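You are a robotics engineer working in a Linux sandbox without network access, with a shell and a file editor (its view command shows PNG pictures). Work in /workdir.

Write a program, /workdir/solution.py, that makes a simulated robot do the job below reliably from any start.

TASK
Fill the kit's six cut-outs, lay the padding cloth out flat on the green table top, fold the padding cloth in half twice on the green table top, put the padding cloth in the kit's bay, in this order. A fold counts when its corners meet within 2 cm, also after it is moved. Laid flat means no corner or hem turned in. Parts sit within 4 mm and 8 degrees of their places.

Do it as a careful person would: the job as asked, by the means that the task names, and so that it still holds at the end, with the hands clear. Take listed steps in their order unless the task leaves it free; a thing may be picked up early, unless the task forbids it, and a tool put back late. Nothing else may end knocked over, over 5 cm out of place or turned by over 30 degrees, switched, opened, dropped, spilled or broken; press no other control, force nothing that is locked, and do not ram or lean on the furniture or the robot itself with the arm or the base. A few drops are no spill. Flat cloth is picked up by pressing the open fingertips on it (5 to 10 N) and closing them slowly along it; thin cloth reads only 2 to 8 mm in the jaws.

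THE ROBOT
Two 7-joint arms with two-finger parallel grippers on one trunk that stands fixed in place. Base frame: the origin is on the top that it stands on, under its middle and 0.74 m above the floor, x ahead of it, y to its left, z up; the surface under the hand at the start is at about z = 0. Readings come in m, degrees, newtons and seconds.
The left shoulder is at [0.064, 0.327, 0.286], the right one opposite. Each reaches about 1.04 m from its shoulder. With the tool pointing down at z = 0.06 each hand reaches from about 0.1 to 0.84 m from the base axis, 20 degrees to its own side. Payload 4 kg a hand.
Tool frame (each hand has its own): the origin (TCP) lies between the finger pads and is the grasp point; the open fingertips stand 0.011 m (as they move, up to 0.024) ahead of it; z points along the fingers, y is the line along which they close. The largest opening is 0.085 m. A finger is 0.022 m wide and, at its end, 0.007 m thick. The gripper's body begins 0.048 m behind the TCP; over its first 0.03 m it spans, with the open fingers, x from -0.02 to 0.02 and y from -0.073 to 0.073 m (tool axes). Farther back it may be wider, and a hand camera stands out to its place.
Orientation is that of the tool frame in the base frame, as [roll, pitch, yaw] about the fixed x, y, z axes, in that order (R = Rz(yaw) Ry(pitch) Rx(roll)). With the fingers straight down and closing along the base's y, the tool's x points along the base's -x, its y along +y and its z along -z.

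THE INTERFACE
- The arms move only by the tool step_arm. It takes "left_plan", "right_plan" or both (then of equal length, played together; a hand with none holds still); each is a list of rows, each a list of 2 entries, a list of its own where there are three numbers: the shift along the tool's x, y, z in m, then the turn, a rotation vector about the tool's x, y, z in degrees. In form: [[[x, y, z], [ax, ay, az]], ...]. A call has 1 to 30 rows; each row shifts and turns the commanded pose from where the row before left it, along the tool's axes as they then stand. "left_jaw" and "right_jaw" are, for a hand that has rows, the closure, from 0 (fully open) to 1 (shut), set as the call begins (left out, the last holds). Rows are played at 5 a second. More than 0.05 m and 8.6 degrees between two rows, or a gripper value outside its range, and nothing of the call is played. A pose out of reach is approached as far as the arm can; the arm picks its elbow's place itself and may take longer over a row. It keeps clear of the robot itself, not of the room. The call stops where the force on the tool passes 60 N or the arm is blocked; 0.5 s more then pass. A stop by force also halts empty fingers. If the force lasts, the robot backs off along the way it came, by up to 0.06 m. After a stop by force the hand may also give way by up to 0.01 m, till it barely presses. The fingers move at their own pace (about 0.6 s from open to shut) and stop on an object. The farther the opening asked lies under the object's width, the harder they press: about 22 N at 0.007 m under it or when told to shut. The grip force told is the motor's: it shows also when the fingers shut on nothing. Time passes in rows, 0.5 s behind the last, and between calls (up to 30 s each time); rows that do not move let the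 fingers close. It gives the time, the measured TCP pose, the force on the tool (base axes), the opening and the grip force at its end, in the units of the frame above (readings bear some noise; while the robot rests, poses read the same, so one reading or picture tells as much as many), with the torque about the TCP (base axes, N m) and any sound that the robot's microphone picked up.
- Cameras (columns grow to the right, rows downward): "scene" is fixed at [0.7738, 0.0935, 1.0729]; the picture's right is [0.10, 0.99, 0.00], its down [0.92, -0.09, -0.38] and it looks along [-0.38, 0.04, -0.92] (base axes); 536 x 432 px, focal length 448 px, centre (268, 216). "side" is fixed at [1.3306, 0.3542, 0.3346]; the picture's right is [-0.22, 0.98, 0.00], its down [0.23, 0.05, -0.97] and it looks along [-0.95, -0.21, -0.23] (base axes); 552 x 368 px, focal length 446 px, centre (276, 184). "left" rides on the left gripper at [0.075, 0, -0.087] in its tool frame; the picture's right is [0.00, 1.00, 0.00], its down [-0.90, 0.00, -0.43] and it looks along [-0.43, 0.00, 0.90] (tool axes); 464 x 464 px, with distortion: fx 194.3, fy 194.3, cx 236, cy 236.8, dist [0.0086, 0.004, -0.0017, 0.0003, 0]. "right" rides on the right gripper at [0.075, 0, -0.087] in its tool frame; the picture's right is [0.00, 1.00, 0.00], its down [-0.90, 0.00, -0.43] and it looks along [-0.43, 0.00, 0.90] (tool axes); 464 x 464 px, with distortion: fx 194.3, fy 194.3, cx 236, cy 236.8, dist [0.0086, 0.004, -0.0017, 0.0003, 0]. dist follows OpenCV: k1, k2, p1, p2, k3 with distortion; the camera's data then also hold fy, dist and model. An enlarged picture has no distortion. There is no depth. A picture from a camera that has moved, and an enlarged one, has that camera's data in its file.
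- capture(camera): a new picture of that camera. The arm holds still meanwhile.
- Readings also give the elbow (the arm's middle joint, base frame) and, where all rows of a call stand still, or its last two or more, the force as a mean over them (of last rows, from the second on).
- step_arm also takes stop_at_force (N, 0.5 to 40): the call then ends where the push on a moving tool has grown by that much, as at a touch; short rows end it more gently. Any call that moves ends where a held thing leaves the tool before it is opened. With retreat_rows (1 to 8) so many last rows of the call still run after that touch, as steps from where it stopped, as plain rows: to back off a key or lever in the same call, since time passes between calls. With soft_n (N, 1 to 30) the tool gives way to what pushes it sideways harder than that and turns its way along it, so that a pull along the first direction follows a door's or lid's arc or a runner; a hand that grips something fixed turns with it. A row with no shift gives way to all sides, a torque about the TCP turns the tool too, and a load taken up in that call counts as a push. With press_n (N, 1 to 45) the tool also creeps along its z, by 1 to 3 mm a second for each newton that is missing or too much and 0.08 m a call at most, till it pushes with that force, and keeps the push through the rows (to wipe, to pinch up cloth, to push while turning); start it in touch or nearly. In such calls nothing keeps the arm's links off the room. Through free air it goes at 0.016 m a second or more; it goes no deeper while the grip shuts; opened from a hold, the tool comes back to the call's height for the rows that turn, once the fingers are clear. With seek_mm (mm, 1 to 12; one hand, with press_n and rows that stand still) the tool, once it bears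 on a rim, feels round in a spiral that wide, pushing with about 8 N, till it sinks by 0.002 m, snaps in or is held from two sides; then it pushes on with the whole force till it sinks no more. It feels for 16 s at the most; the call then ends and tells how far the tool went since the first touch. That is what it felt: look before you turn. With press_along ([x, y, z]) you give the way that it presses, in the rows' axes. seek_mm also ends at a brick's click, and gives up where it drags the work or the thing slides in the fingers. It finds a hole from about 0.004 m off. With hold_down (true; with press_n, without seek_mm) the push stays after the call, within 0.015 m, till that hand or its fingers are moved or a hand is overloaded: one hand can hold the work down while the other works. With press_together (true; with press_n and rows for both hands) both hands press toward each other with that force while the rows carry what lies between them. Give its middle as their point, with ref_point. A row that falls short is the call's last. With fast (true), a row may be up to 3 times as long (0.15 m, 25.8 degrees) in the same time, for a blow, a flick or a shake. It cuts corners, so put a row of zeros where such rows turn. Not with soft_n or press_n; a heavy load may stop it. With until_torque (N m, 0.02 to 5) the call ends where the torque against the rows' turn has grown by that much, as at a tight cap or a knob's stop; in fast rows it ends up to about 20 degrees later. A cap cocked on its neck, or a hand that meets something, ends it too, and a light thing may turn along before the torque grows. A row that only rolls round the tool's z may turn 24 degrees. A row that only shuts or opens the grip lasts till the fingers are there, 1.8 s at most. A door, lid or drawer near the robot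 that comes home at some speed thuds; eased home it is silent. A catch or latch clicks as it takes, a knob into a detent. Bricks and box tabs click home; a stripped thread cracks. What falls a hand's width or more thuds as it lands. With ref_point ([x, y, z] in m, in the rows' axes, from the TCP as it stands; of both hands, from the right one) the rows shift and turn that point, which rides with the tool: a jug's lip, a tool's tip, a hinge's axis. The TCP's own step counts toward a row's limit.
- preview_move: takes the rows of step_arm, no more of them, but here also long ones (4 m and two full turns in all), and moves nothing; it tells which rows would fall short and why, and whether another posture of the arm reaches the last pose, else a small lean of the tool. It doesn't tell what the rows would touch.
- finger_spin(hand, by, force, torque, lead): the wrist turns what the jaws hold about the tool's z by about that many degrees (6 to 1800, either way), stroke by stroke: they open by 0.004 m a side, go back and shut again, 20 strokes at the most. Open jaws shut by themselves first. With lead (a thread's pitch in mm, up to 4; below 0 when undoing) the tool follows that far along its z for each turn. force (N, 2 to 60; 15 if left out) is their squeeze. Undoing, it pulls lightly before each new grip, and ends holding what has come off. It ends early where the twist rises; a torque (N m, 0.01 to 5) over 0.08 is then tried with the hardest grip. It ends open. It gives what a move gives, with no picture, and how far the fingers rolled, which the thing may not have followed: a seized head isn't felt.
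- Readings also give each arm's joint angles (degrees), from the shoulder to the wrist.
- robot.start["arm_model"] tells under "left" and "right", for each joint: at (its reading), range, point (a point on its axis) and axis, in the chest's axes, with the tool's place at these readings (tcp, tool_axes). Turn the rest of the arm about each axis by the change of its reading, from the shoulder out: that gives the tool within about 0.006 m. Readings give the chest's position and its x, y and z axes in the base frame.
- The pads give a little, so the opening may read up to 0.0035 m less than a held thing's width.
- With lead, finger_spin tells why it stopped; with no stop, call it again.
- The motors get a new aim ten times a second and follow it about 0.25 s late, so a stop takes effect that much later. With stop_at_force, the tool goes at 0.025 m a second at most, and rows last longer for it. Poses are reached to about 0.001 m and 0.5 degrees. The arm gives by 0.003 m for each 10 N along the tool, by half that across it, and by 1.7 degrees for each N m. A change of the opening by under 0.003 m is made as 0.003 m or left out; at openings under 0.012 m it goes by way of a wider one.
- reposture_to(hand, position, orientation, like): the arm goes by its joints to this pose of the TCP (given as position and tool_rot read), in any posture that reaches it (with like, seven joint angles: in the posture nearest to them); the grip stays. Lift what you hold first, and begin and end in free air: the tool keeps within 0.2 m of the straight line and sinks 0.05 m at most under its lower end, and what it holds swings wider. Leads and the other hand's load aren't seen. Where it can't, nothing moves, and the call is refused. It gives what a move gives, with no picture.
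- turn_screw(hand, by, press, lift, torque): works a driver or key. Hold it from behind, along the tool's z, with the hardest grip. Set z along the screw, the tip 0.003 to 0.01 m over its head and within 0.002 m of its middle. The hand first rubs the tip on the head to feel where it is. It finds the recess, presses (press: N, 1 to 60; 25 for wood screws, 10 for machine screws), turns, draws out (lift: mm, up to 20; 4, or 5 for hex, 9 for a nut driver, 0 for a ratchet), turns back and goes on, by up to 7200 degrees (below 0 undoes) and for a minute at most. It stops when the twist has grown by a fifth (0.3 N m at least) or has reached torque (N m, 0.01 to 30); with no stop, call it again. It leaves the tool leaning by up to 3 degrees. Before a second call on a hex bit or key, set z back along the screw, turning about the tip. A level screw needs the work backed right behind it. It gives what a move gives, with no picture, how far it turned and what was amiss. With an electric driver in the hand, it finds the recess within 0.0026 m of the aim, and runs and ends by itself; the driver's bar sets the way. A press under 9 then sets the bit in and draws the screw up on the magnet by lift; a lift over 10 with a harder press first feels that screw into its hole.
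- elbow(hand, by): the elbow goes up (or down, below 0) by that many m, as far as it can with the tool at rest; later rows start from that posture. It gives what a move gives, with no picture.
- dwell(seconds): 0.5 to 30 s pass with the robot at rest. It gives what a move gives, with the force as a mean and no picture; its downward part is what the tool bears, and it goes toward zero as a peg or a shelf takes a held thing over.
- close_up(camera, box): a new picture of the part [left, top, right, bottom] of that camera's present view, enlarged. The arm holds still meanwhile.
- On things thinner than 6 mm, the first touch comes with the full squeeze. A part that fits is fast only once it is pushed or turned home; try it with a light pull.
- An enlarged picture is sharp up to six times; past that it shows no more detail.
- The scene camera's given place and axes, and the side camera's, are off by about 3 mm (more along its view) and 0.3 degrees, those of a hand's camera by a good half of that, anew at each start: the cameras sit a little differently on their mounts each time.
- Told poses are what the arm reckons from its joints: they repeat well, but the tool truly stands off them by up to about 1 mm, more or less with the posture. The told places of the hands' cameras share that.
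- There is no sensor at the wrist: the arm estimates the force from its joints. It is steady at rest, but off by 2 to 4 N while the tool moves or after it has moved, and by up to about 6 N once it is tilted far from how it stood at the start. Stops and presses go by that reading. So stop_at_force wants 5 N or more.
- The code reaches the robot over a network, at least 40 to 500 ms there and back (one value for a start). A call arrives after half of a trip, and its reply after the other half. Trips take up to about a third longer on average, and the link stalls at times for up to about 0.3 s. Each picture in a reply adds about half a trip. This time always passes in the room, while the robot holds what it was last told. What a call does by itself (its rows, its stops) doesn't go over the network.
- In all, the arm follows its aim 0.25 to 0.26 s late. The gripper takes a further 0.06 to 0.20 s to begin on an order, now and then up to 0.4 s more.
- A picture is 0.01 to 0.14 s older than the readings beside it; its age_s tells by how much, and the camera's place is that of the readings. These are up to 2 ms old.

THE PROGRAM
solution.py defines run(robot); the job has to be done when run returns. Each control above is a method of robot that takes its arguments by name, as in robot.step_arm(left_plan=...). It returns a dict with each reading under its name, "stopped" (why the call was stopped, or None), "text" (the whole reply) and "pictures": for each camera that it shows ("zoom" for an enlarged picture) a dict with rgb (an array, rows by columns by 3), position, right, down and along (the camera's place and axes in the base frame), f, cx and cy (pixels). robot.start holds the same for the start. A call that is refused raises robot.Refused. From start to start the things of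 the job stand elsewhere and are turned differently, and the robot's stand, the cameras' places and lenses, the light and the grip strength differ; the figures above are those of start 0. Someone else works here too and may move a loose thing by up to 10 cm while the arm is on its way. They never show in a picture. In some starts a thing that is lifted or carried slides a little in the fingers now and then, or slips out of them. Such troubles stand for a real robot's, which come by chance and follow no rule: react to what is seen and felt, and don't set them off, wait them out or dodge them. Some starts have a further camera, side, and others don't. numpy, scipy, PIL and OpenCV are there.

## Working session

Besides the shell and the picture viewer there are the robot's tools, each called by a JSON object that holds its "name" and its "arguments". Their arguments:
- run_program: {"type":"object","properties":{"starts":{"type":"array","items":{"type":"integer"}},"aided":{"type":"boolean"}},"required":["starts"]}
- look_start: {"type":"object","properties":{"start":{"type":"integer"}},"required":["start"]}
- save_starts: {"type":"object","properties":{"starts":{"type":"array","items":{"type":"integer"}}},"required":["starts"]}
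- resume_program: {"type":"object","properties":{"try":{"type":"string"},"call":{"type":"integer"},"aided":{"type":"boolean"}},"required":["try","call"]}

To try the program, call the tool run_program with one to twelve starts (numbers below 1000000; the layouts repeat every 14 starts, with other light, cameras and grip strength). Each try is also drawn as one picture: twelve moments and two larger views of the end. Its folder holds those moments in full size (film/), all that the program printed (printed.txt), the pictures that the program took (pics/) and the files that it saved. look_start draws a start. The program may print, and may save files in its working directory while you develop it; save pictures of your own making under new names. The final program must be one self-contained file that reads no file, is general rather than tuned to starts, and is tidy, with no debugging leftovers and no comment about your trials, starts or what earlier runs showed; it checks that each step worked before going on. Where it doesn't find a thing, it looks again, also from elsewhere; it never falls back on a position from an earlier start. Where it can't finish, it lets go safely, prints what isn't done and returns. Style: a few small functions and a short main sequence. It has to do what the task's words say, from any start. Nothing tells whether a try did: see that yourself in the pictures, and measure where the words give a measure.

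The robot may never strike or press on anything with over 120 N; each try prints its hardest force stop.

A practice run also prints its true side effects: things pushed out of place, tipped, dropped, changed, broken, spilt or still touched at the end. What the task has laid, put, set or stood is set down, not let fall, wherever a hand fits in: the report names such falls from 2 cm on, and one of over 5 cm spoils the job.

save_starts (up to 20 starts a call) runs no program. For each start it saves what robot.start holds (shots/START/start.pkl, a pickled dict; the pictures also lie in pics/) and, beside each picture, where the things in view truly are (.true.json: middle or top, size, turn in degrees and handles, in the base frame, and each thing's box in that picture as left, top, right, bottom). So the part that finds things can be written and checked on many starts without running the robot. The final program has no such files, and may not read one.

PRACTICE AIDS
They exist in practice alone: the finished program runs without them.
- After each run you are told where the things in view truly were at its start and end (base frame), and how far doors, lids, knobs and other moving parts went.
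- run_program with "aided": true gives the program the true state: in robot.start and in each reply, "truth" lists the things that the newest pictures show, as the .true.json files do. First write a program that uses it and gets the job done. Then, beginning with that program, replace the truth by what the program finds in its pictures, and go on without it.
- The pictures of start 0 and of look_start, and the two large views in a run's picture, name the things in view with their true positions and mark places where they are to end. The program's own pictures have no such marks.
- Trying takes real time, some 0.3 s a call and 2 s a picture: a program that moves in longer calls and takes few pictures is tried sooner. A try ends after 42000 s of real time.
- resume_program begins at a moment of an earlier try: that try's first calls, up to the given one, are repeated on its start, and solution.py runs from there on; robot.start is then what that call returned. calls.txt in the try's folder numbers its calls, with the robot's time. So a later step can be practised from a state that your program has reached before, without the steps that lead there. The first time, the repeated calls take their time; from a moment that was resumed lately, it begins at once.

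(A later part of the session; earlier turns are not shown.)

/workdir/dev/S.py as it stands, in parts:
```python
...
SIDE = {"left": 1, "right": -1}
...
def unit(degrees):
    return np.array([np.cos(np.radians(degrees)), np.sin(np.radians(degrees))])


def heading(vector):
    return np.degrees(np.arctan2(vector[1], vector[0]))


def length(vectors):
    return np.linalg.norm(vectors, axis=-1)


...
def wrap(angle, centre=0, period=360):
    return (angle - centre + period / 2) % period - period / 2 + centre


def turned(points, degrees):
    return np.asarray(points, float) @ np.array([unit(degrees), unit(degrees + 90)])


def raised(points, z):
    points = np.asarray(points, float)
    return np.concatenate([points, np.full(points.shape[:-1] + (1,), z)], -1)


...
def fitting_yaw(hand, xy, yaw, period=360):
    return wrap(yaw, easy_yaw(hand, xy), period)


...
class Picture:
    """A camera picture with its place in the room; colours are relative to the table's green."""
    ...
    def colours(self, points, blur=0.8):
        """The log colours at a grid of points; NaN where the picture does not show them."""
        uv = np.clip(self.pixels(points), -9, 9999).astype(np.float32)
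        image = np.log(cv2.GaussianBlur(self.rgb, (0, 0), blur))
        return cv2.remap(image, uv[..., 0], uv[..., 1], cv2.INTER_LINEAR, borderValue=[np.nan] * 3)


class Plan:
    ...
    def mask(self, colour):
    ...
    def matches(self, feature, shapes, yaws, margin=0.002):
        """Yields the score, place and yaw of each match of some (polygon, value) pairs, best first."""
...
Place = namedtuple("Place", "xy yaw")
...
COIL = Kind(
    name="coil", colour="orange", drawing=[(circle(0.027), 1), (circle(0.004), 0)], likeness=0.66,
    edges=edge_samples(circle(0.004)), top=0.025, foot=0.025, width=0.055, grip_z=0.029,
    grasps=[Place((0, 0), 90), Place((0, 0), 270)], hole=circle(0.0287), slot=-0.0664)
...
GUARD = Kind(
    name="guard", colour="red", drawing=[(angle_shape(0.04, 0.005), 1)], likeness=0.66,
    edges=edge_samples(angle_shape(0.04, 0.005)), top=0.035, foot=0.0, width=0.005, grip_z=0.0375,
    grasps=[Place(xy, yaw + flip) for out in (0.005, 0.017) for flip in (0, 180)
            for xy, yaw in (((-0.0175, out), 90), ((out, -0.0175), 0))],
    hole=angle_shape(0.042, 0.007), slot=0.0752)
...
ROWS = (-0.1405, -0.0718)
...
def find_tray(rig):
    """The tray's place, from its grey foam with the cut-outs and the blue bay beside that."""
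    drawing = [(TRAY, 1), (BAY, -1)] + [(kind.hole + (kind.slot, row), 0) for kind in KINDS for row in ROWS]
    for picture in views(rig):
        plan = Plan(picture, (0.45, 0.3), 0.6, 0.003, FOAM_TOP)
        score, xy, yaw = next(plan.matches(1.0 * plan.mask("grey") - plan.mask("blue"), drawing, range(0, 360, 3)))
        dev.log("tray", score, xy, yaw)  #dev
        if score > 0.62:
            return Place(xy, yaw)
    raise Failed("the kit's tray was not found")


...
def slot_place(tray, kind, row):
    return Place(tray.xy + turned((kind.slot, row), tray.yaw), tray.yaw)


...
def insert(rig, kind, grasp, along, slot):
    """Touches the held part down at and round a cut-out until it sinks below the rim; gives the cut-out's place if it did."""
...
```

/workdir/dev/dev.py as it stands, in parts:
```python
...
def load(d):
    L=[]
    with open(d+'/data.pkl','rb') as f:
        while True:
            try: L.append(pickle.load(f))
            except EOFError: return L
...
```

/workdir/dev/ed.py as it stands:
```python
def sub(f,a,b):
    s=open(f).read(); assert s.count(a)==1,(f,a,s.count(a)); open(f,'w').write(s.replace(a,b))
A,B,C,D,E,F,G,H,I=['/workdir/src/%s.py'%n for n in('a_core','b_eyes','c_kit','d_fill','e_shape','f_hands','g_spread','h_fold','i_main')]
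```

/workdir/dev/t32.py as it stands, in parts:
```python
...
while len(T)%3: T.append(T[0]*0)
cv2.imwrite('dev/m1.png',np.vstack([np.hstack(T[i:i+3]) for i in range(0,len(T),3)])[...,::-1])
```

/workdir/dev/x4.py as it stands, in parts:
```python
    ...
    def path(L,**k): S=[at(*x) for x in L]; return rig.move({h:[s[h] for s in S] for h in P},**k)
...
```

```bash
cd /workdir && python3 - <<'E'
import sys; sys.path.insert(0,'dev')
from ed import *
sub(C,'''    """The tray's place, from its grey foam with the cut-outs and the blue bay beside that."""
''','''    """The tray's place, from its blue bay and the grey foam beside that, which the round cut-outs tell from other grey."""
''')
sub(C,'''        score, xy, yaw = next(plan.matches(1.0 * plan.mask("grey") - plan.mask("blue"), drawing, range(0, 360, 3)))
        dev.log("tray", score, xy, yaw)  #dev
        if score > 0.62:
            return Place(xy, yaw)
''','''        grey, options = plan.mask("grey"), []
        for yaws in np.arange(0, 360, 3).reshape(4, -1):
            score, *place = next(plan.matches(1.0 * grey - plan.mask("blue"), drawing, yaws))
            cut = np.any([length(plan.xy - slot_place(Place(*place), COIL, row).xy) < 0.022 for row in ROWS], 0)
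            options.append((score - grey[cut].mean() / 2, Place(*place)))
        score, tray = max(options, key=lambda option: option[0])
        dev.log("tray", score, tray, [option[0] for option in options])  #dev
        if score > 0.62:
            return tray
''')
E
for f in $(grep -l "  lying" runs/*/log.txt); do echo "== $f"; grep -E "FILL guard|stopped:|lying|tip grip|tip down|tipped|  grip |seated|  grasp" $f | sed -n '/FILL guard/,$p' | cut -c1-190 | head -40; done 2>/dev/null | tail -230
```

```text
== runs/081_start0/log.txt
== runs/082_start0/log.txt
== runs/093_start13/log.txt
  250 FILL guard 0
  271   grip 0.0048 0.3786 [[  4.5 -18.1  19.7] 0]
  306   seated [[ 0.5334 -0.3429] 0.134] [0.8241 0.75] [[0.541 0.614 0.034] 90 0]
  306 FILL guard 1
  325   grip 0.0048 0.2662 [[  4.3 -17.7  19.6] 0]
  328    stopped: stopped in row 5 (left hand): the held thing left the tool; the commanded pose is now the measured one
  338   lying 0.9787 [[0.46   0.1679] 52] True other 0.7651 [[0.46 0.166 0.004] -37 90]
  345   tip grip 0.0348 [[0.4617 0.1662] 0.0334 142.1 [ 15.5773 -12.3853]] [[0.461 0.167 0.004] -38 90]
  355   tip down 0.0348 [[0.5404 0.0762] 0.0337 242.4 [-30.3848 -57.8005]] [[0.558 0.109 0.028] 62 90]
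  361   tipped [[0.55 0.093 0.02] -118 90]
  393   lying 0.9627 [[0.541  0.0785] 332] False other 0.7163 [[0.55 0.093 0.02] -118 90]
  400   tip grip 0.0048 [[0.5488 0.0741] 0.0344 152 [17.6185 -9.2524]] [[0.55 0.094 0.02] -47 90]
  410   tip down 0.0048 [[0.4514 0.1681] 0.0286 247.8 [-24.673  -60.4593]] [[0.442 0.189 0.019] -112 176]
  416   tipped [[0.441 0.187 0.018] -112 180]
  431   grip 0.0048 -0.5334 [[-5.8 17.3 19.4] 180]
  452   seated [[ 0.2522 -0.4963] -0.2371] [0.8848 0.9737] [[0.473 0.615 0.034] 180 180]
  605    stopped: stopped in row 3 (left hand): the held thing left the tool; the commanded pose is now the measured one
  659    stopped: stopped in row 12 (left hand): the held thing left the tool; the commanded pose is now the measured one
 1051    stopped: stopped in row 2 (left hand): the held thing left the tool; the commanded pose is now the measured one
 1059    stopped: stopped in row 2 (left hand): the held thing left the tool; the commanded pose is now the measured one
== runs/093_start6/log.txt
  238 FILL guard 0
  266   grip 0.0048 -0.3563 [[ -3.8 -17.5  18.1] 0]
  298   grip 0.0048 0.528 [[ -5.  -17.2  19.9] 0]
  316   seated [[ 0.5507 -0.7657] 0.1571] [0.9057 0.9342] [[0.441 0.614 0.034] 90 0]
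  316 FILL guard 1
  346   grip 0.0048 0.1339 [[ -2.5 -17.9  19.4] 0]
  382   grip 0.0048 -0.3788 [[ 9.7 17.  19.4] 0]
  388    stopped: stopped in row 24 (left hand): the held thing left the tool; the commanded pose is now the measured one
  397   lying 0.9512 [[0.4166 0.165 ] 352] False other 0.715 [[0.419 0.182 0.02] -99 90]
  403   tip grip 0.0048 [[0.425  0.1632] 0.0335 171.9 [19.4188 -2.6607]] [[0.419 0.182 0.02] 98 90]
  412   tip down 0.0048 [[0.4397 0.0684] 0.0297 235.5 [-36.7598 -53.4858]] [[0.432 0.088 0.019] -125 175]
  417   tipped [[0.431 0.088 0.018] -123 180]
  431   grip 0.0048 0.2631 [[ -5.7 -17.1  19.1] 180]
  452   seated [[ 0.311  -1.0462] -0.04165] [0.9139 0.9211] [[0.373 0.614 0.034] 180 180]
== runs/095_start31/log.txt
  356 FILL guard 0
  375   grip 0.0047 -0.192 [[ -5.  -17.1  20. ] 0]
  394   seated [[1.2134 0.1558] 0.1455] [0.9137 0.75] [[0.439 0.615 0.034] 90 0]
  394 FILL guard 1
  410   grip 0.0047 -0.3904 [[  4.  -17.2  19.8] 0]
  412    stopped: stopped in row 2 (left hand): the held thing left the tool; the commanded pose is now the measured one
  439   lying 0.946 [[0.4862 0.0091] 148] False other 0.7316 [[0.478 -0.006 0.02] 65 90]
  446   tip grip 0.0047 [[0.4935 0.004 ] 0.0339 147.8 [ 16.8392 -10.6042]] [[0.477 -0.006 0.02] -32 90]
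  455   tip down 0.0047 [[ 0.4359 -0.1155] 0.0291 220.4 [-49.6523 -42.2574]] [[0.458 -0.12 0.019] -140 5]
  460   tipped [[0.456 -0.122 0.018] -140 0]
  478   grip 0.0047 -0.5164 [[  4.9 -17.   19.5] 0]
  502   seated [[0.129  0.6227] 0.4824] [0.8544 0.9737] [[0.372 0.615 0.034] 90 0]
 1193    stopped: stopped in row 1 (left hand): the held thing left the tool; the commanded pose is now the measured one
 1887    stopped: stopped in row 2 (right hand): the held thing left the tool; the commanded pose is now the measured one
 2256    stopped: stopped in row 2 (left hand): the held thing left the tool; the commanded pose is now the measured one
 2258    stopped: stopped in row 1 (left hand): the held thing left the tool; the commanded pose is now the measured one
== runs/095_start35/log.txt
  180 FILL guard 0
  194   grip 0.0048 0.161 [[ -5.1 -17.3  20.5] 0]
  195    stopped: stopped in row 2 (left hand): the held thing left the tool; the commanded pose is now the measured one
  212   grip 0.0048 -0.2268 [[ -5.  -17.7  19.6] 0]
  237   seated [[0.2913 0.2553] 0.4854] [0.8755 0.9605] [[0.744 0.265 0.034] 46 0]
  237 FILL guard 1
  250   lying 0.9577 [[0.4837 0.1672] 140] False other 0.7746 [[0.473 0.154 0.02] 49 90]
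  256   tip grip 0.0048 [[0.491  0.1619] 0.0356 140.1 [ 15.1899 -12.7007]] [[0.474 0.153 0.02] -17 90]
  265   tip down 0.0048 [[0.3803 0.0718] 0.0285 231.5 [-40.8909 -51.1687]] [[0.403 0.072 0.019] -129 5]
  271   tipped [[0.402 0.071 0.018] -130 0]
  286   grip 0.0048 -0.5122 [[  5.9 -17.3  20.1] 0]
  304   seated [[-1.0422  0.3624] -0.04235] [0.7955 0.9474] [[0.697 0.312 0.034] 45 0]
  973    stopped: stopped in row 1 (left hand): the held thing left the tool; the commanded pose is now the measured one
== runs/107_start46/log.txt
  189 FILL guard 0
  205   grip 0.0048 -0.2039 [[  4.7 -17.5  19.7] 0]
  224   seated [[ 0.1458 -0.8759] 0.016] [0.7906 0.7632] [[0.746 0.264 0.034] 45 0]
  224 FILL guard 1
  239   grip 0.0048 0.6434 [[ -3.9 -17.5  20.1] 0]
  243    stopped: stopped in row 12 (left hand): the held thing left the tool; the commanded pose is now the measured one
  252   lying 0.4102 [[0.4359 0.121 ] 24] False other 0.3542 [[0.417 0.137 0.004] 23 90]
  256   lying 0.9703 [[0.4174 0.1364] 112] True other 0.8027 [[0.417 0.137 0.004] 23 90]
  263   tip grip 0.0349 [[0.4185 0.1371] 0.0344 201.9 [18.2702  7.6372]] [[0.418 0.136 0.004] 22 90]
  272   tip down 0.0349 [[0.4649 0.0231] 0.0339 233.1 [-39.2166 -52.2125]] [[0.485 0.05 0.028] 53 90]
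  278   tipped [[0.475 0.037 0.02] -127 90]
  310   lying 0.9536 [[0.465  0.0217] 324] False other 0.7519 [[0.475 0.037 0.02] -127 90]
  316   tip grip 0.0048 [[0.4721 0.0161] 0.0345 143.9 [ 16.28  -11.619]] [[0.474 0.036 0.02] 102 90]
  325   tip down 0.0048 [[0.3797 0.1159] 0.0313 236.3 [-36.1233 -53.9179]] [[0.372 0.137 0.019] -124 175]
  331   tipped [[0.371 0.135 0.018] -124 180]
  346   grip 0.0048 1.061 [[ -3.5 -17.3  19.3] 180]
  348    stopped: stopped in row 5 (left hand): the held thing left the tool; the commanded pose is now the measured one
  364   grip 0.0048 0.2819 [[ -4.6 -17.8  19.2] 180]
  382   seated [[ 0.3273 -0.6109] -0.06126] [0.8852 0.9342] [[0.698 0.312 0.034] 135 180]
 1416    stopped: stopped in row 2 (left hand): the held thing left the tool; the commanded pose is now the measured one
 1419    stopped: stopped in row 2 (left hand): the held thing left the tool; the commanded pose is now the measured one
== runs/107_start48/log.txt
  273 FILL guard 0
  305   grip 0.005 -0.6459 [[ -7.2 -16.8  19.1] 0]
  352   grip 0.005 0.05246 [[ 6.4 16.8 18.9] 0]
  355    stopped: stopped in row 10 (left hand): the held thing left the tool; the commanded pose is now the measured one
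  367   lying 0.9682 [[ 0.2906 -0.0164] 120] True other 0.8693 [[0.291 -0.015 0.005] -147 89]
  374   tip grip 0.0347 [[ 0.2922 -0.0155] 0.0346 210 [17.3715  9.9116]] [[0.291 -0.015 0.005] -150 90]
  383   tip down 0.0347 [[0.4354 0.0843] 0.0318 236.8 [-35.293  -54.2271]] [[0.451 0.11 0.028] 57 90]
  389   tipped [[0.448 0.105 0.02] 57 90]
  422   grip 0.005 0.4394 [[  4.2 -16.7  19.1] 0]
  424    stopped: stopped in row 2 (right hand): the held thing left the tool; the commanded pose is now the measured one
  456   lying 0.97 [[0.2607 0.3408] 308] False other 0.837 [[0.273 0.352 0.02] 38 90]
  463   tip grip 0.005 [[0.2558 0.3479] 0.0344 308.1 [-0.2021  0.0957]] [[0.274 0.353 0.02] 38 90]
  475   tip down 0.005 [[0.4039 0.24  ] 0.0369 148.6 [-55.3942  33.6245]] [[0.404 0.22 0.024] -121 155]
  477   tipped [[0.399 0.222 0.021] -121 168]
  503   grip 0.005 -0.5462 [[ -5.2 -17.9  20. ] 180]
  528   seated [[-0.337   0.3008] -0.03428] [0.8884 0.9605] [[0.439 0.613 0.034] 180 180]
  528 FILL guard 1
  561   lying 0.9535 [[0.4396 0.0888] 328] False other 0.7108 [[0.448 0.105 0.02] 57 90]
  567   tip grip 0.005 [[0.4468 0.0839] 0.0345 147.9 [ 16.9186 -10.854 ]] [[0.447 0.105 0.02] 58 90]
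  576   tip down 0.0053 [[0.4203 0.2265] 0.0299 254.4 [-17.3796 -62.8417]] [[0.406 0.245 0.019] 165 5]
  582   tipped [[0.405 0.244 0.018] 166 0]
  596   grip 0.005 -0.9301 [[ -6.3 -18.3  19. ] 0]
  646   seated [[ 0.3792 -0.5197] 0.1862] [0.9189 0.9868] [[0.372 0.614 0.034] 90 0]
  818    stopped: stopped in row 2 (right hand): the held thing left the tool; the commanded pose is now the measured one
  920    stopped: stopped in row 3 (right hand): the held thing left the tool; the commanded pose is now the measured one
 1169    stopped: stopped in row 2 (left hand): the held thing left the tool; the commanded pose is now the measured one
 1197    stopped: stopped in row 1 (left hand): the arm was blocked (arm near the other arm); the commanded pose is now the measured one
 1225    stopped: stopped in row 1 (left hand): the arm was blocked (arm near the other arm); the commanded pose is now the measured one
 1253    stopped: stopped in row 1 (left hand): the arm was blocked (arm near the other arm); the commanded pose is now the measured one
 1672    stopped: stopped in row 2 (right hand): the held thing left the tool; the commanded pose is now the measured one
 1861    stopped: stopped in row 1 (left hand): the arm was blocked (arm near the other arm); the commanded pose is now the measured one
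 1909    stopped: stopped in row 1 (left hand): the held thing left the tool; the commanded pose is now the measured one
 1980    stopped: stopped in row 1 (left hand): the arm was blocked (arm near the other arm); the commanded pose is now the measured one
 2039    stopped: stopped in row 1 (left hand): the arm was blocked (arm near the other arm); the commanded pose is now the measured one
== runs/107_start52/log.txt
  182 FILL guard 0
  195   grip 0.0047 -0.1981 [[-4.8 16.4 19.9] 0]
  211   seated [[-0.4383  1.3103] 0.001442] [0.9015 0.7237] [[0.744 0.265 0.034] 45 0]
  211 FILL guard 1
  230   grip 0.0047 0.4538 [[  6.1 -18.1  19.6] 0]
  233    stopped: stopped in row 12 (left hand): the held thing left the tool; the commanded pose is now the measured one
  243   lying 0.9733 [[ 0.4653 -0.0787] 156] True other 0.7405 [[0.466 -0.079 0.004] -113 90]
  250   tip grip 0.0347 [[ 0.465  -0.0797] 0.0331 66.2 [ -8.192  -18.5737]] [[0.466 -0.079 0.004] -113 90]
  261   tip down 0.0347 [[0.3675 0.0002] 0.0311 222.9 [-47.3676 -44.2198]] [[0.389 0.02 0.028] 43 90]
  266   tipped [[0.386 0.017 0.02] -137 90]
  285   lying 0.9608 [[0.3732 0.0041] 312] False other 0.6993 [[0.386 0.017 0.02] -137 90]
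  290   tip grip 0.0047 [[ 0.38   -0.0028] 0.0344 132 [ 13.3826 -14.8629]] [[0.386 0.017 0.02] -171 90]
  300   tip down 0.0047 [[0.5117 0.0561] 0.0299 238.8 [-33.4048 -55.9955]] [[0.504 0.077 0.019] -121 175]
  305   tipped None
  317   grip 0.0047 -0.1306 [[ -5.1 -17.8  20.3] 180]
  333   seated [[0.123  0.2015] -0.04092] [0.9037 0.7368] [[0.697 0.314 0.034] 135 180]
== runs/120_start57/log.txt
  192 FILL guard 0
  211   grip 0.0048 -0.4511 [[  3.7 -17.3  19.5] 0]
  215    stopped: stopped in row 9 (left hand): the held thing left the tool; the commanded pose is now the measured one
  226   lying 0.7937 [[0.5748 0.1085] 236] False other 0.7473 [[0.577 0.096 0.02] -28 90]
  242   grip 0.0048 -0.4471 [[  3.2 -17.   19.2] 0]
  246    stopped: stopped in row 10 (left hand): the held thing left the tool; the commanded pose is now the measured one
  258   lying 0.9652 [[0.5623 0.1069] 240] False other 0.7942 [[0.577 0.096 0.02] -28 90]
  268   tip grip 0.0048 [[0.5668 0.1154] 0.0347 239.5 [10.1643 17.4567]] [[0.576 0.096 0.02] -31 90]
  276   tip down 0.0053 [[0.4555 0.1359] 0.0381 244.1 [-28.2585 -58.5364]] [[0.477 0.141 0.02] -26 172]
  283   tipped [[0.476 0.137 0.018] -26 180]
  302   grip 0.0048 -0.53 [[  3.  -17.2  20. ] 180]
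  337   seated [[0.0914 0.6737] 0.3581] [0.8008 0.7237] [[0.746 0.264 0.034] 135 180]
  337 FILL guard 1
  359   lying 0.9523 [[ 0.4909 -0.0013] 44] False other 0.7644 [[0.478 0.01 0.02] -44 90]
  368   tip grip 0.0048 [[0.4976 0.0049] 0.0343 224.1 [14.2204 14.0648]] [[0.478 0.01 0.02] 103 90]
  378   tip down 0.0048 [[0.4482 0.1316] 0.0305 242.9 [-29.5136 -58.0262]] [[0.438 0.151 0.019] -117 175]
  384   tipped [[0.437 0.151 0.018] -117 180]
  402   grip 0.0048 0.1859 [[ -3.8 -18.2  19.9] 180]
  422   seated [[ 0.8928 -0.2508] 0.1027] [0.917 0.9868] [[0.698 0.312 0.034] 135 180]
  650    stopped: stopped in row 14 (left hand): the held thing left the tool; the commanded pose is now the measured one
== runs/120_start64/log.txt
  159 FILL guard 0
  172   grip 0 0.1325 [[65.2 11.6 19.7] 0]
  180   lying 0.7033 [[0.5012 0.1297] 164] True other 0.6064 [[0.5 0.13 0.018] -56 0]
  188   lying 0.7106 [[0.5026 0.1307] 164] True other 0.6081 [[0.5 0.13 0.018] -56 0]
  200   lying 0.693 [[0.5011 0.1297] 168] True other 0.605 [[0.5 0.13 0.018] -56 0]
  211   lying 0.7005 [[0.5017 0.1285] 172] True other 0.6006 [[0.5 0.13 0.018] -56 0]
  213   lying 0.7085 [[0.5009 0.1299] 164] True other 0.6043 [[0.5 0.13 0.018] -56 0]
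  217   lying 0.5942 [[0.5    0.1242] 12] True other 0.5563 [[0.5 0.13 0.018] -56 0]
  219   lying 0.6455 [[0.5029 0.1337] 144] True other 0.578 [[0.5 0.13 0.018] -56 0]
  222   lying 0.628 [[0.5039 0.1348] 148] True other 0.548 [[0.5 0.13 0.018] -56 0]
  227   lying 0.5178 [[0.5003 0.127 ] 12] True other 0.4845 [[0.5 0.13 0.018] -56 0]
  229   lying 0.623 [[0.5036 0.1347] 144] True other 0.5599 [[0.5 0.13 0.018] -56 0]
  235   lying 0.545 [[0.4995 0.1251] 12] True other 0.513 [[0.5 0.13 0.018] -56 0]
  240   lying 0.598 [[0.5   0.128] 164] True other 0.561 [[0.5 0.13 0.018] -56 0]
  245   lying 0.5897 [[0.5001 0.1241] 4] True other 0.5669 [[0.5 0.13 0.018] -56 0]
  247   lying 0.6449 [[0.5031 0.134 ] 144] True other 0.5768 [[0.5 0.13 0.018] -56 0]
```

```bash
cd /workdir && cat > dev/t33.py <<'E'
import sys,re; sys.path.insert(0,'dev')
from S import *
# run, slip time, lying xy, lying yaw, tent, true top direction
cases=[('093_start13',328,(0.46,0.1679),52,1,152-(242.4-142.1)),('093_start6',388,(0.4166,0.165),352,0,172),('095_start31',412,(0.4862,0.0091),148,0,328),
('095_start35',195,(0.4837,0.1672),140,0,320),('107_start46',243,(0.4174,0.1364),112,1,144-(233.1-201.9)),('107_start48',355,(0.2906,-0.0164),120,1,328-(236.8-210)),
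('107_start48',424,(0.2607,0.3408),308,0,308),('107_start52',233,(0.4653,-0.0787),156,1,132-(222.9-66.2)),('120_start57',215,(0.5623,0.1069),240,0,240),('120_start57',246,(0.4909,-0.0013),44,0,224)]
for r,t,xy,yaw,tent,top in cases:
    try: L=dev.load('runs/'+r)
    except Exception as e: print(r,e); continue
    pre=[d for d in L if d['tag']=='again' and d['reading']['time']<t][-1]; post=[d for d in L if d['tag']=='hole' and abs(d['reading']['time']-t)<2]
    hand=min(SIDE,key=lambda h:length(np.array(pre['reading'][h+'_position'][:2])-pre['c']))
    g=min([x for x in pre['truth'] if x['name']=='edge guard'],key=lambda x:length(np.array(x['centre'][:2])-pre['c']))
    gy,gxy=g['yaw'],np.array(g['centre'][:2])
    if post:
        d=post[0]['reading'][hand+'_tool_rot'][2]-pre['reading'][hand+'_tool_rot'][2]
        gxy=np.array(post[0]['reading'][hand+'_position'][:2])+turned(gxy-pre['reading'][hand+'_position'][:2],d); gy+=d
        mv=heading(gxy-g['centre'][:2])
    else: mv=None;d=0
    c=np.array(xy)+(0 if tent else 0.0175)*unit(yaw+90)
    print(r,t,'tent',tent,'top rel',round(wrap(top-gy)),'lying yaw rel',round(wrap(yaw-gy)),'turned',round(wrap(d)),'disp',round(1000*length(c-gxy)),'top-disp',round(wrap(top-heading(c-gxy))),'top-move',mv and round(wrap(top-mv)))
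E
python3 dev/t33.py
```

```text
093_start13 [Errno 2] No such file or directory: 'runs/093_start13/data.pkl'
093_start6 [Errno 2] No such file or directory: 'runs/093_start6/data.pkl'
095_start31 [Errno 2] No such file or directory: 'runs/095_start31/data.pkl'
095_start35 [Errno 2] No such file or directory: 'runs/095_start35/data.pkl'
107_start46 [Errno 2] No such file or directory: 'runs/107_start46/data.pkl'
107_start48 [Errno 2] No such file or directory: 'runs/107_start48/data.pkl'
107_start48 [Errno 2] No such file or directory: 'runs/107_start48/data.pkl'
107_start52 [Errno 2] No such file or directory: 'runs/107_start52/data.pkl'
120_start57 215 tent 0 top rel -92 lying yaw rel -92 turned 63 disp 87 top-disp 15 top-move 179
120_start57 246 tent 0 top rel -83 lying yaw rel 97 turned 71 disp 115 top-disp 25 top-move 178
```

```bash
cd /workdir && cat > dev/t34.py <<'E'
import sys,re; sys.path.insert(0,'dev')
from S import *
T=[]
for r in sys.argv[1:]:
    for d in dev.load('runs/'+r):
        if d['tag'] in('seated','again') and d.get('name')=='guard':
            g=min([x for x in d['truth'] if x['name']=='edge guard'],key=lambda x:length(np.array(x['centre'][:2])-d['c']))
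            P=Picture(d['pic']); s=np.arange(-0.03,0.03,0.00017); G=np.dstack(np.meshgrid(s,-s))
            yaw=g['yaw']-(90 if g['tilt']>90 else 0)
            im=np.nan_to_num(np.exp(P.colours(raised(g['centre'][:2]+turned(G,yaw),g['centre'][2]+0.0175),0.3)))
            im=(im*200/np.percentile(im[...,0],97)).clip(0,255).astype(np.uint8).copy()
            cv2.putText(im,'%s %d'%(r[-2:],g['tilt']),(5,20),0,0.7,(255,255,255),2); T.append(im)
T=T[:12]
while len(T)%4: T.append(T[0]*0)
cv2.imwrite('dev/m1.png',np.vstack([np.hstack(T[i:i+4]) for i in range(0,len(T),4)])[...,::-1])
E
python3 dev/t34.py 120_start57 120_start56 120_start60
```

```text
(no output)
```

View /workdir/dev/m1.png

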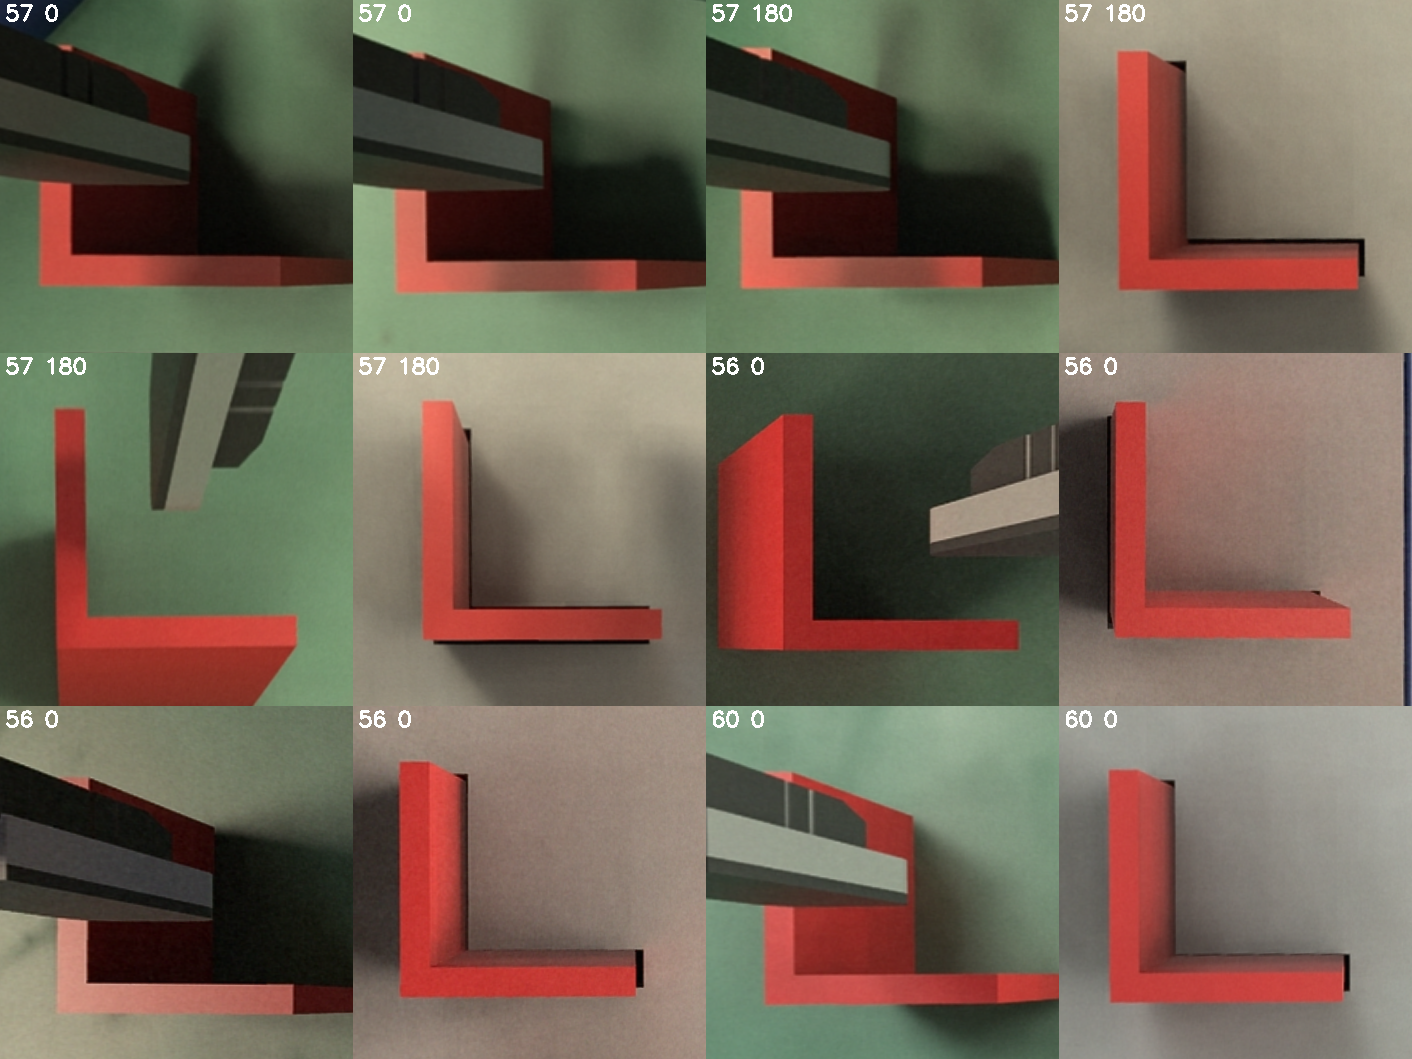

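```bash
cd /workdir && cat > dev/t33.py <<'E'
import sys,re; sys.path.insert(0,'dev')
from S import *
cases=[('093_start13',328,(0.46,0.1679),52,1,152-(242.4-142.1),1),('093_start6',388,(0.4166,0.165),352,0,172,1),('095_start31',412,(0.4862,0.0091),148,0,328,1),
('095_start35',195,(0.4837,0.1672),140,0,320,0),('107_start46',243,(0.4174,0.1364),112,1,144-(233.1-201.9),1),('107_start48',355,(0.2906,-0.0164),120,1,328-(236.8-210),0),
('107_start48',424,(0.2607,0.3408),308,0,308,0),('107_start52',233,(0.4653,-0.0787),156,1,132-(222.9-66.2),1),('120_start57',215,(0.5623,0.1069),240,0,240,0),('120_start57',246,(0.4909,-0.0013),44,0,224,0)]
num=lambda s:[float(x) for x in re.findall(r'-?\d+\.?\d*(?:e-?\d+)?',s)]
for r,t,xy,yaw,tent,top,idx in cases:
    L=[l for l in open('runs/%s/log.txt'%r) if float(l[:5])<=t]
    st=num([l for l in L if ' study ' in l][-1]); gr=num([l for l in L if '  grip ' in l][-1]); sp=[l for l in L if 'stopped' in l][-1]; row=int(num(sp)[1])
    hy,gxy,gy=st[3],np.array(st[4:6]),st[6]; off=np.array(gr[3:5])
    held='B' if off[0]*off[1]>0 else 'A'
    gyaw={('A',1):0,('A',-1):180,('B',-1):90,('B',1):270}[held,int(np.sign(off[1]))]
    l=int(r.split('start')[1])%14; tray=Place(np.array((0.3,0.543)),90) if l in(3,6) else Place(np.array((0.4,0.54)),90) if l==13 else Place(np.array((0.594,0.311)),45)
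    slot=slot_place(tray,GUARD,ROWS[idx]); y0=fitting_yaw('left',gxy,gy+gyaw); y1=fitting_yaw('left',slot.xy,slot.yaw+gyaw)
    goal=slot.xy+0.055*unit(y1); n=max(length(goal-gxy)/0.018,abs(y1-y0)/8)+1
    moving=t-gr[0]>2.2; f=min(row/n,1)*moving
    normal=gy+(-90 if held=='A' else 180)
    c=np.array(xy)+(0 if tent else 0.0175)*unit(yaw+90); f2=np.clip((c-gxy)@(goal-gxy)/length(goal-gxy)**2,0,1)*moving
    sgn=1 if held=='A' else -1
    print(r,t,'held',held,'tent' if tent else 'on held' if (abs(wrap(top-yaw))<90)==(held=='A') else 'on other','row',row,'of',round(n),'dt',t-gr[0],'f %.2f %.2f'%(f,f2),'turn',round(y1-y0),'top-normal(+ to open side): start',round(sgn*wrap(top-normal)),'stop',round(sgn*wrap(top-normal-f*(y1-y0))),'place',round(sgn*wrap(top-normal-f2*(y1-y0))),'top-move',round(wrap(top-heading(goal-gxy))),'disp',np.round(1000*turned(c-gxy,-top)))
E
python3 dev/t33.py
```

```text
093_start13 328 held A tent row 5 of 27 dt 3.0 f 0.18 0.18 turn 131 top-normal(+ to open side): start -177 stop 159 place 159 top-move -27 disp [104. -18.]
093_start6 388 held B on held row 24 of 39 dt 6.0 f 0.61 0.42 turn 250 top-normal(+ to open side): start -152 stop 0 place -48 top-move 105 disp [-237. -234.]
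095_start31 412 held A on other row 2 of 28 dt 2.0 f 0.00 0.00 turn 133 top-normal(+ to open side): start 101 stop 101 place 101 top-move -135 disp [ 47. -88.]
095_start35 195 held B on held row 2 of 17 dt 1.0 f 0.00 0.00 turn -111 top-normal(+ to open side): start 16 stop 16 place 16 top-move -65 disp [43.  1.]
107_start46 243 held B tent row 12 of 26 dt 4.0 f 0.46 0.29 turn -18 top-normal(+ to open side): start 130 stop 122 place 125 top-move 68 disp [  61. -115.]
107_start48 355 held B tent row 10 of 41 dt 3.0 f 0.25 0.09 turn 251 top-normal(+ to open side): start 78 stop 140 place 100 top-move -120 disp [ 80. 117.]
107_start48 424 held A on held row 2 of 18 dt 2.0 f 0.00 0.00 turn -4 top-normal(+ to open side): start -56 stop -56 place -56 top-move -98 disp [21. 34.]
107_start52 233 held A tent row 12 of 32 dt 3.0 f 0.37 0.31 turn 92 top-normal(+ to open side): start 112 stop 78 place 83 top-move -68 disp [182. 116.]
120_start57 215 held A on held row 9 of 18 dt 4.0 f 0.50 0.05 turn 136 top-normal(+ to open side): start 61 stop -7 place 54 top-move -173 disp [-14. -25.]
120_start57 246 held A on other row 10 of 22 dt 4.0 f 0.45 0.19 turn 169 top-normal(+ to open side): start 78 stop 2 place 45 top-move 173 disp [-66. -54.]
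```

```bash
cd /workdir && for f in runs/12[01]_*/log.txt; do echo "== $f"; grep -E "FLAT|RESULT|CHECK|BAY|ridge|doubled gaps|crease bow|END" $f | sed 's/open.*sides/sides/' | cut -c1-150; grep "# folded" $f | tail -1 | cut -c1-100; done
```

```text
== runs/120_start54/log.txt
  662   # FLAT calls 322 (154 -33 1) (161 -339 1) (477 -338 1) (466 -29 10) sides [307 315 309 312] diag [444 435]
  745 RESULT fold1 [5 7]
  745 CHECK excess [2. 2. 8. 1.] astray 7 missing [1 0 6 8] calls 359
  797   ridge 0.064 0.005
  799   doubled gaps [0.0047 0.005] span 0.1393 [ 0.7 -4.   2.2] [ 0.9  2.1 -1.4]
  841 RESULT fold2 max 16
  841 CHECK excess [0. 7. 5. 4.] astray 3 missing [1 2 4 2] calls 397
  890 BAY margins [23. 18.] [27. 21.]
  890 RESULT fold2 max 10
  890 CHECK excess [3. 8. 4. 5.] astray 3 missing [1 3 4 2] calls 423
  894 END real 1704
  890   # folded (561 -52 5) (570 -49 5) (565 -52 14) (562 -53 7) open 0.25 top 0.018 sides [9 10 8 
== runs/120_start55/log.txt
  622   # FLAT calls 311 (507 -161 7) (195 -160 1) (196 155 1) (509 150 1) sides [312 315 313 311] diag [443 441]
  703 RESULT fold1 [5 5]
  703 CHECK excess [2. 3. 4. 2.] astray 4 missing [2 0 6 7] calls 348
  749   ridge 0.064 0.0083
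  768   ridge 0.076 0.005
  770   doubled gaps [0.0036 0.0047] span 0.14 [ 7.  -0.8  4.2] [-7.8 -1.2 -3.4]
  810 RESULT fold2 max 21
  810 CHECK excess [-3.  5. 18.  6.] astray 11 missing [1 1 14 4] calls 392
 1592   # FLAT calls 758 (178 -166 1) (179 147 7) (493 147 1) (492 -162 1) sides [313 314 309 314] diag [444 440]
 1664 RESULT fold1 [2 6]
 1664 CHECK excess [ 2. -1.  3.  3.] astray 4 missing [1 1 3 5] calls 793
 1712   ridge 0.064 0.004
 1714   doubled gaps [0.0047 0.004] span 0.1405 [ 1.8 -1.3  1.9] [-2.4 -1.4 -2.7]
 1754 RESULT fold2 max 43
 1754 CHECK excess [-3. 27. 17. -0.] astray 21 missing [2 3 30 2] calls 831
 2500 END real 5082
 1754   # folded (581 -53 1) (563 -91 1) (562 -92 2) (564 -83 4) open 0.28 top 0.017 sides [42 2 9 3
== runs/120_start56/log.txt
  676   # FLAT calls 331 (138 -350 1) (139 -37 1) (454 -31 1) (455 -342 1) sides [313 315 310 317] diag [449 439]
  760 RESULT fold1 [4 7]
  760 CHECK excess [ 1.  4. 10.  1.] astray 4 missing [1 0 3 6] calls 368
  808   ridge 0.064 0.0076
  809   doubled gaps [0.0051 0.0043] span 0.1417 [-0.2 -2.   2.2] [-0.2  2.7 -1.1]
  850 RESULT fold2 max 9
  850 CHECK excess [3. 6. 5. 8.] astray 4 missing [1 3 3 5] calls 406
  902 BAY margins [20. 12.] [26. 23.]
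  902 RESULT fold2 max 14
  902 CHECK excess [-5. 11.  6. -2.] astray 3 missing [1 4 5 3] calls 432
  906 END real 1881
  902   # folded (565 -54 5) (561 -57 6) (560 -55 8) (573 -61 12) open 0.25 top 0.024 sides [4 3 14 
== runs/120_start57/log.txt
 1366   # FLAT calls 607 (444 -34 7) (138 -59 11) (158 -367 1) (460 -339 15) sides [307 309 304 306] diag [439 427]
 1477 RESULT fold1 [45 74]
 1477 CHECK excess [ 10. -10.   3.  33.] astray 21 missing [10 2 8 4] calls 654
 1957   # FLAT calls 851 (136 -56 6) (149 -366 6) (456 -359 2) (441 -55 18) sides [310 307 304 305] diag [440 426]
 2045 RESULT fold1 [9 14]
 2045 CHECK excess [ 9.  3. 13. -2.] astray 7 missing [10 1 8 5] calls 888
 2090   ridge 0.064 0.0043
 2091   doubled gaps [0.0036 0.0043] span 0.1404 [ 0.7 -3.1  1.9] [-2.   2.3 -0.6]
 2139 RESULT fold2 max 14
 2139 CHECK excess [ 1. 11.  7.  6.] astray 6 missing [1 1 4 8] calls 927
 2195 BAY margins [21. 26.] [22.  6.]
 2195 RESULT fold2 max 12
 2195 CHECK excess [ 1.  9. 10.  6.] astray 5 missing [1 5 4 7] calls 953
 2200 END real 4388
 2195   # folded (564 -35 6) (570 -34 5) (568 -30 16) (564 -37 8) open 0.26 top 0.026 sides [6 12 11
== runs/120_start58/log.txt
  900   # FLAT calls 426 (446 -363 2) (134 -350 1) (151 -34 4) (453 -55 15) sides [313 317 302 308] diag [442 435]
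  988 RESULT fold1 [5 6]
  988 CHECK excess [3. 6. 7. 1.] astray 5 missing [1 1 7 3] calls 463
 1037   ridge 0.064 0.0084
 1061   ridge 0.076 0.0056
 1063   doubled gaps [0.0056 0.0052] span 0.149 [ 0.1 -1.5  1.8] [ 0.7 -0.3 -1.1]
 1104 RESULT fold2 max 25
 1104 CHECK excess [ 3. 15.  7.  4.] astray 8 missing [3 4 10 2] calls 507
 2164   # FLAT calls 973 (473 -336 3) (457 -35 13) (156 -25 1) (169 -332 13) sides [301 302 307 304] diag [444 413]
 2243 RESULT fold1 [8 16]
 2243 CHECK excess [8. 6. 7. 2.] astray 7 missing [1 1 9 3] calls 1010
 2292   ridge 0.064 0.0068
 2293   doubled gaps [0.004 0.006] span 0.1429 [ 0.3 -1.7  2.8] [-0.4  1.5 -2.4]
 2337 RESULT fold2 max 15
 2337 CHECK excess [3. 9. 9. 5.] astray 3 missing [2 2 4 2] calls 1049
 2388 BAY margins [22. 24.] [25. 17.]
 2388 RESULT fold2 max 17
 2388 CHECK excess [4. 9. 8. 8.] astray 2 missing [0 2 2 2] calls 1075
 2391 END real 4635
 2388   # folded (567 -42 21) (565 -46 9) (565 -42 6) (569 -47 5) open 0.27 top 0.021 sides [13 5 7 
== runs/120_start59/log.txt
  680   # FLAT calls 346 (492 -152 1) (180 -160 1) (176 155 1) (488 163 3) sides [312 315 312 315] diag [441 446]
  758 RESULT fold1 [6 6]
  758 CHECK excess [4. 1. 1. 3.] astray 3 missing [0 1 4 1] calls 382
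  805   ridge 0.064 0.0053
  806   doubled gaps [0.0047 0.0053] span 0.1406 [ 4.3 -0.2  1.5] [-1.6  1.5  0.5]
  848 RESULT fold2 max 12
  848 CHECK excess [-2.  4.  5.  4.] astray 4 missing [1 1 5 3] calls 420
  901 BAY margins [19. 22.] [30. 17.]
  901 RESULT fold2 max 10
  901 CHECK excess [3. 3. 3. 5.] astray 3 missing [1 0 2 4] calls 446
  907 END real 1762
  901   # folded (145 467 5) (151 462 5) (148 461 11) (150 461 12) open 0.26 top 0.019 sides [8 7 2 
== runs/120_start60/log.txt
  777   # FLAT calls 400 (441 -368 1) (457 -54 2) (148 -26 2) (127 -335 7) sides [314 310 310 316] diag [450 433]
  856 RESULT fold1 [7 15]
  856 CHECK excess [ 3. -1.  9.  1.] astray 6 missing [1 1 8 5] calls 437
  912   ridge 0.064 0.0088
  931   ridge 0.076 0.004
  932   doubled gaps [0.0048 0.004] span 0.1405 [-0.8 -5.6  3.9] [-1.   4.6 -4.7]
  973 RESULT fold2 max 19
  973 CHECK excess [-3.  9.  7.  1.] astray 4 missing [2 2 6 2] calls 484
 1027 BAY margins [-373. -121.] [415. 143.]
 1027 RESULT fold2 max 18
 1027 CHECK excess [ 1. 11.  3. -0.] astray 5 missing [2 4 6 3] calls 522
 1070 BAY margins [14. 13.] [25. 25.]
 1070 RESULT fold2 max 39
 1070 CHECK excess [-4.  8.  6. -3.] astray 10 missing [0 3 13 4] calls 546
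 1074 END real 2185
 1070   # folded (585 -48 13) (569 -59 8) (566 -56 6) (550 -62 5) open 0.26 top 0.03 sides [21 5 17 
== runs/120_start61/log.txt
  794   # FLAT calls 437 (146 -65 1) (141 -380 1) (457 -390 2) (458 -78 8) sides [315 316 313 313] diag [450 438]
  869 RESULT fold1 [6 10]
  869 CHECK excess [ 3.  3.  5. -2.] astray 5 missing [1 2 7 3] calls 474
  913   ridge 0.064 0.0053
  914   doubled gaps [0.0046 0.0049] span 0.1393 [ 1.6 -2.2 -0.5] [-0.1  2.7 -1.5]
  951 RESULT fold2 max 16
  951 CHECK excess [-0.  6.  5.  3.] astray 2 missing [1 1 3 1] calls 512
  996 BAY margins [27. 22.] [24. 22.]
  996 RESULT fold2 max 10
  996 CHECK excess [1. 7. 5. 4.] astray 2 missing [1 1 3 1] calls 538
  998 END real 2243
  996   # folded (561 -49 7) (570 -45 8) (564 -45 13) (562 -47 8) open 0.26 top 0.019 sides [10 8 6 
== runs/120_start62/log.txt
 1276   # FLAT calls 644 (469 171 2) (478 -143 1) (170 -155 10) (175 137 13) sides [314 308 292 296] diag [442 413]
 1349 RESULT fold1 [7 11]
 1349 CHECK excess [0. 1. 4. 1.] astray 4 missing [1 1 6 3] calls 680
 1391   ridge 0.064 0.0132
 1410   ridge 0.076 0.0045
 1411   doubled gaps [0.0045 0.0045] span 0.1425 [ 4.6 -0.3  4.3] [-2.9  1.3  0. ]
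 1451 RESULT fold2 max 24
 1451 CHECK excess [-3.  7.  4.  2.] astray 3 missing [1 2 5 2] calls 724
 1505 BAY margins [19. 25.] [29. 17.]
 1505 RESULT fold2 max 25
 1505 CHECK excess [1. 7. 4. 6.] astray 4 missing [1 2 1 1] calls 750
 1511 END real 2917
 1505   # folded (150 470 29) (148 469 5) (148 463 9) (163 470 8) open 0.24 top 0.029 sides [24 7 17
== runs/120_start63/log.txt
 1508   # FLAT calls 757 (488 -55 1) (175 -59 1) (172 -373 1) (470 -356 1) sides [313 313 299 301] diag [448 418]
 1588 RESULT fold1 [13 17]
 1588 CHECK excess [ 3.  1.  3. -1.] astray 10 missing [1 1 14 2] calls 793
 1638   ridge 0.064 0.0079
 1640   doubled gaps [0.0041 0.0043] span 0.1388 [ 0.8 -4.1  0.7] [ 0.5  1.7 -0.3]
 1681 RESULT fold2 max 27
 1681 CHECK excess [ 1. 11.  4.  3.] astray 4 missing [1 1 6 2] calls 832
 1730 BAY margins [ 7. 14.] [27. 23.]
 1730 RESULT fold2 max 24
 1730 CHECK excess [-1. 21.  6.  4.] astray 8 missing [3 6 9 6] calls 858
 2482   # FLAT calls 1212 (470 -346 3) (167 -351 14) (146 -54 6) (454 -41 14) sides [304 297 308 305] diag [436 422]
 2561 RESULT fold1 [8 18]
 2561 CHECK excess [0. 0. 3. 0.] astray 4 missing [1 0 6 4] calls 1249
 2607   ridge 0.064 0.0043
 2608   doubled gaps [0.0036 0.0043] span 0.1401 [ 0.3 -2.4 -0.4] [ 1.  -0.7 -1.4]
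 2646 RESULT fold2 max 16
 2646 CHECK excess [-2.  6.  4.  4.] astray 2 missing [2 1 3 3] calls 1287
 2695 BAY margins [25. 18.] [28. 21.]
 2695 RESULT fold2 max 14
 2695 CHECK excess [-0.  5.  5.  1.] astray 3 missing [1 2 2 3] calls 1313
 2698 END real 5652
 2695   # folded (561 -49 18) (564 -55 5) (559 -53 8) (559 -49 9) open 0.27 top 0.019 sides [14 6 4 
== runs/120_start64/log.txt
  253 END real 231.7
== runs/120_start65/log.txt
 1500   # FLAT calls 654 (467 -339 3) (484 -30 6) (177 4 2) (159 -312 2) sides [309 310 317 309] diag [450 430]
 1586 RESULT fold1 [11 16]
 1586 CHECK excess [ 0. -1.  5. -3.] astray 5 missing [2 1 5 4] calls 691
 1638   ridge 0.064 0.0048
 1640   doubled gaps [0.0029 0.0048] span 0.138 [-1.4 -1.4  1. ] [1.7 2.9 0.6]
 1684 RESULT fold2 max 18
 1684 CHECK excess [-2.  7.  4.  3.] astray 2 missing [1 2 2 3] calls 729
 1735 BAY margins [25. 25.] [26. 18.]
 1735 RESULT fold2 max 12
 1735 CHECK excess [1. 6. 4. 4.] astray 2 missing [1 2 2 2] calls 755
 1739 END real 3574
 1735   # folded (562 -43 16) (566 -48 15) (562 -45 6) (565 -47 5) open 0.26 top 0.023 sides [6 10 4
== runs/121_start64/log.txt
```

```bash
cd /workdir && python3 - <<'E'
import glob,re
for f in sorted(glob.glob('runs/*/log.txt')):
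    if int(f[5:8])<96: continue
    rid=[];dg=None;out=[]
    for l in open(f):
        if 'ridge' in l: rid.append('%s:%.1f'%(l.split()[2][3:],1000*float(l.split()[3])))
        if 'doubled gaps' in l: dg=re.search(r'\[.*?\]',l).group(0)
        if 'RESULT fold2' in l and dg:
            print(f[5:-8],' '.join(rid),dg,l.split()[-1]); rid=[];dg=None
E
wc -l runs/122_*/calls.txt
```

```text
107_start42  [0.0044 0.0107] 15
107_start43  [0.0041 0.0049] 22
107_start44  [0.0048 0.004] 18
107_start45  [0.0052 0.0052] 16
107_start45  [0.004 0.0048] 18
107_start46  [0.0048 0.0051] 19
107_start47  [0.0057 0.0059] 31
107_start48  [0.0033 0.0109] 114
107_start49  [0.0044 0.0041] 24
107_start49  [0.0041 0.0121] 121
107_start50  [0.0027 0.0041] 22
107_start51  [0.0032 0.0036] 45
107_start52  [0.0043 0.0043] 142
107_start53  [0.0037 0.0065] 11
112_start48 64:6.3 [0.005 0.0063] 21
113_start48 64:5.9 [0.0043 0.0059] 25
114_start48 64:5.0 [0.0053 0.005] 24
116_start48 64:6.3 [0.005 0.0063] 21
117_start48 64:5.9 [0.0033 0.005] 31
118_start48 64:5.0 [0.005 0.005] 24
120_start54 64:5.0 [0.0047 0.005] 16
120_start55 64:8.3 76:5.0 [0.0036 0.0047] 21
120_start55 64:4.0 [0.0047 0.004] 43
120_start56 64:7.6 [0.0051 0.0043] 9
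120_start57 64:4.3 [0.0036 0.0043] 14
120_start58 64:8.4 76:5.6 [0.0056 0.0052] 25
120_start58 64:6.8 [0.004 0.006] 15
120_start59 64:5.3 [0.0047 0.0053] 12
120_start60 64:8.8 76:4.0 [0.0048 0.004] 19
120_start61 64:5.3 [0.0046 0.0049] 16
120_start62 64:13.2 76:4.5 [0.0045 0.0045] 24
120_start63 64:7.9 [0.0041 0.0043] 27
120_start63 64:4.3 [0.0036 0.0043] 16
120_start65 64:4.8 [0.0029 0.0048] 18
  1115 runs/122_start66/calls.txt
   374 runs/122_start67/calls.txt
  2528 runs/122_start68/calls.txt
   549 runs/122_start69/calls.txt
   552 runs/122_start70/calls.txt
  1264 runs/122_start71/calls.txt
   711 runs/122_start72/calls.txt
  1347 runs/122_start73/calls.txt
   681 runs/122_start74/calls.txt
   524 runs/122_start75/calls.txt
   619 runs/122_start76/calls.txt
   880 runs/122_start77/calls.txt
 11144 total
```

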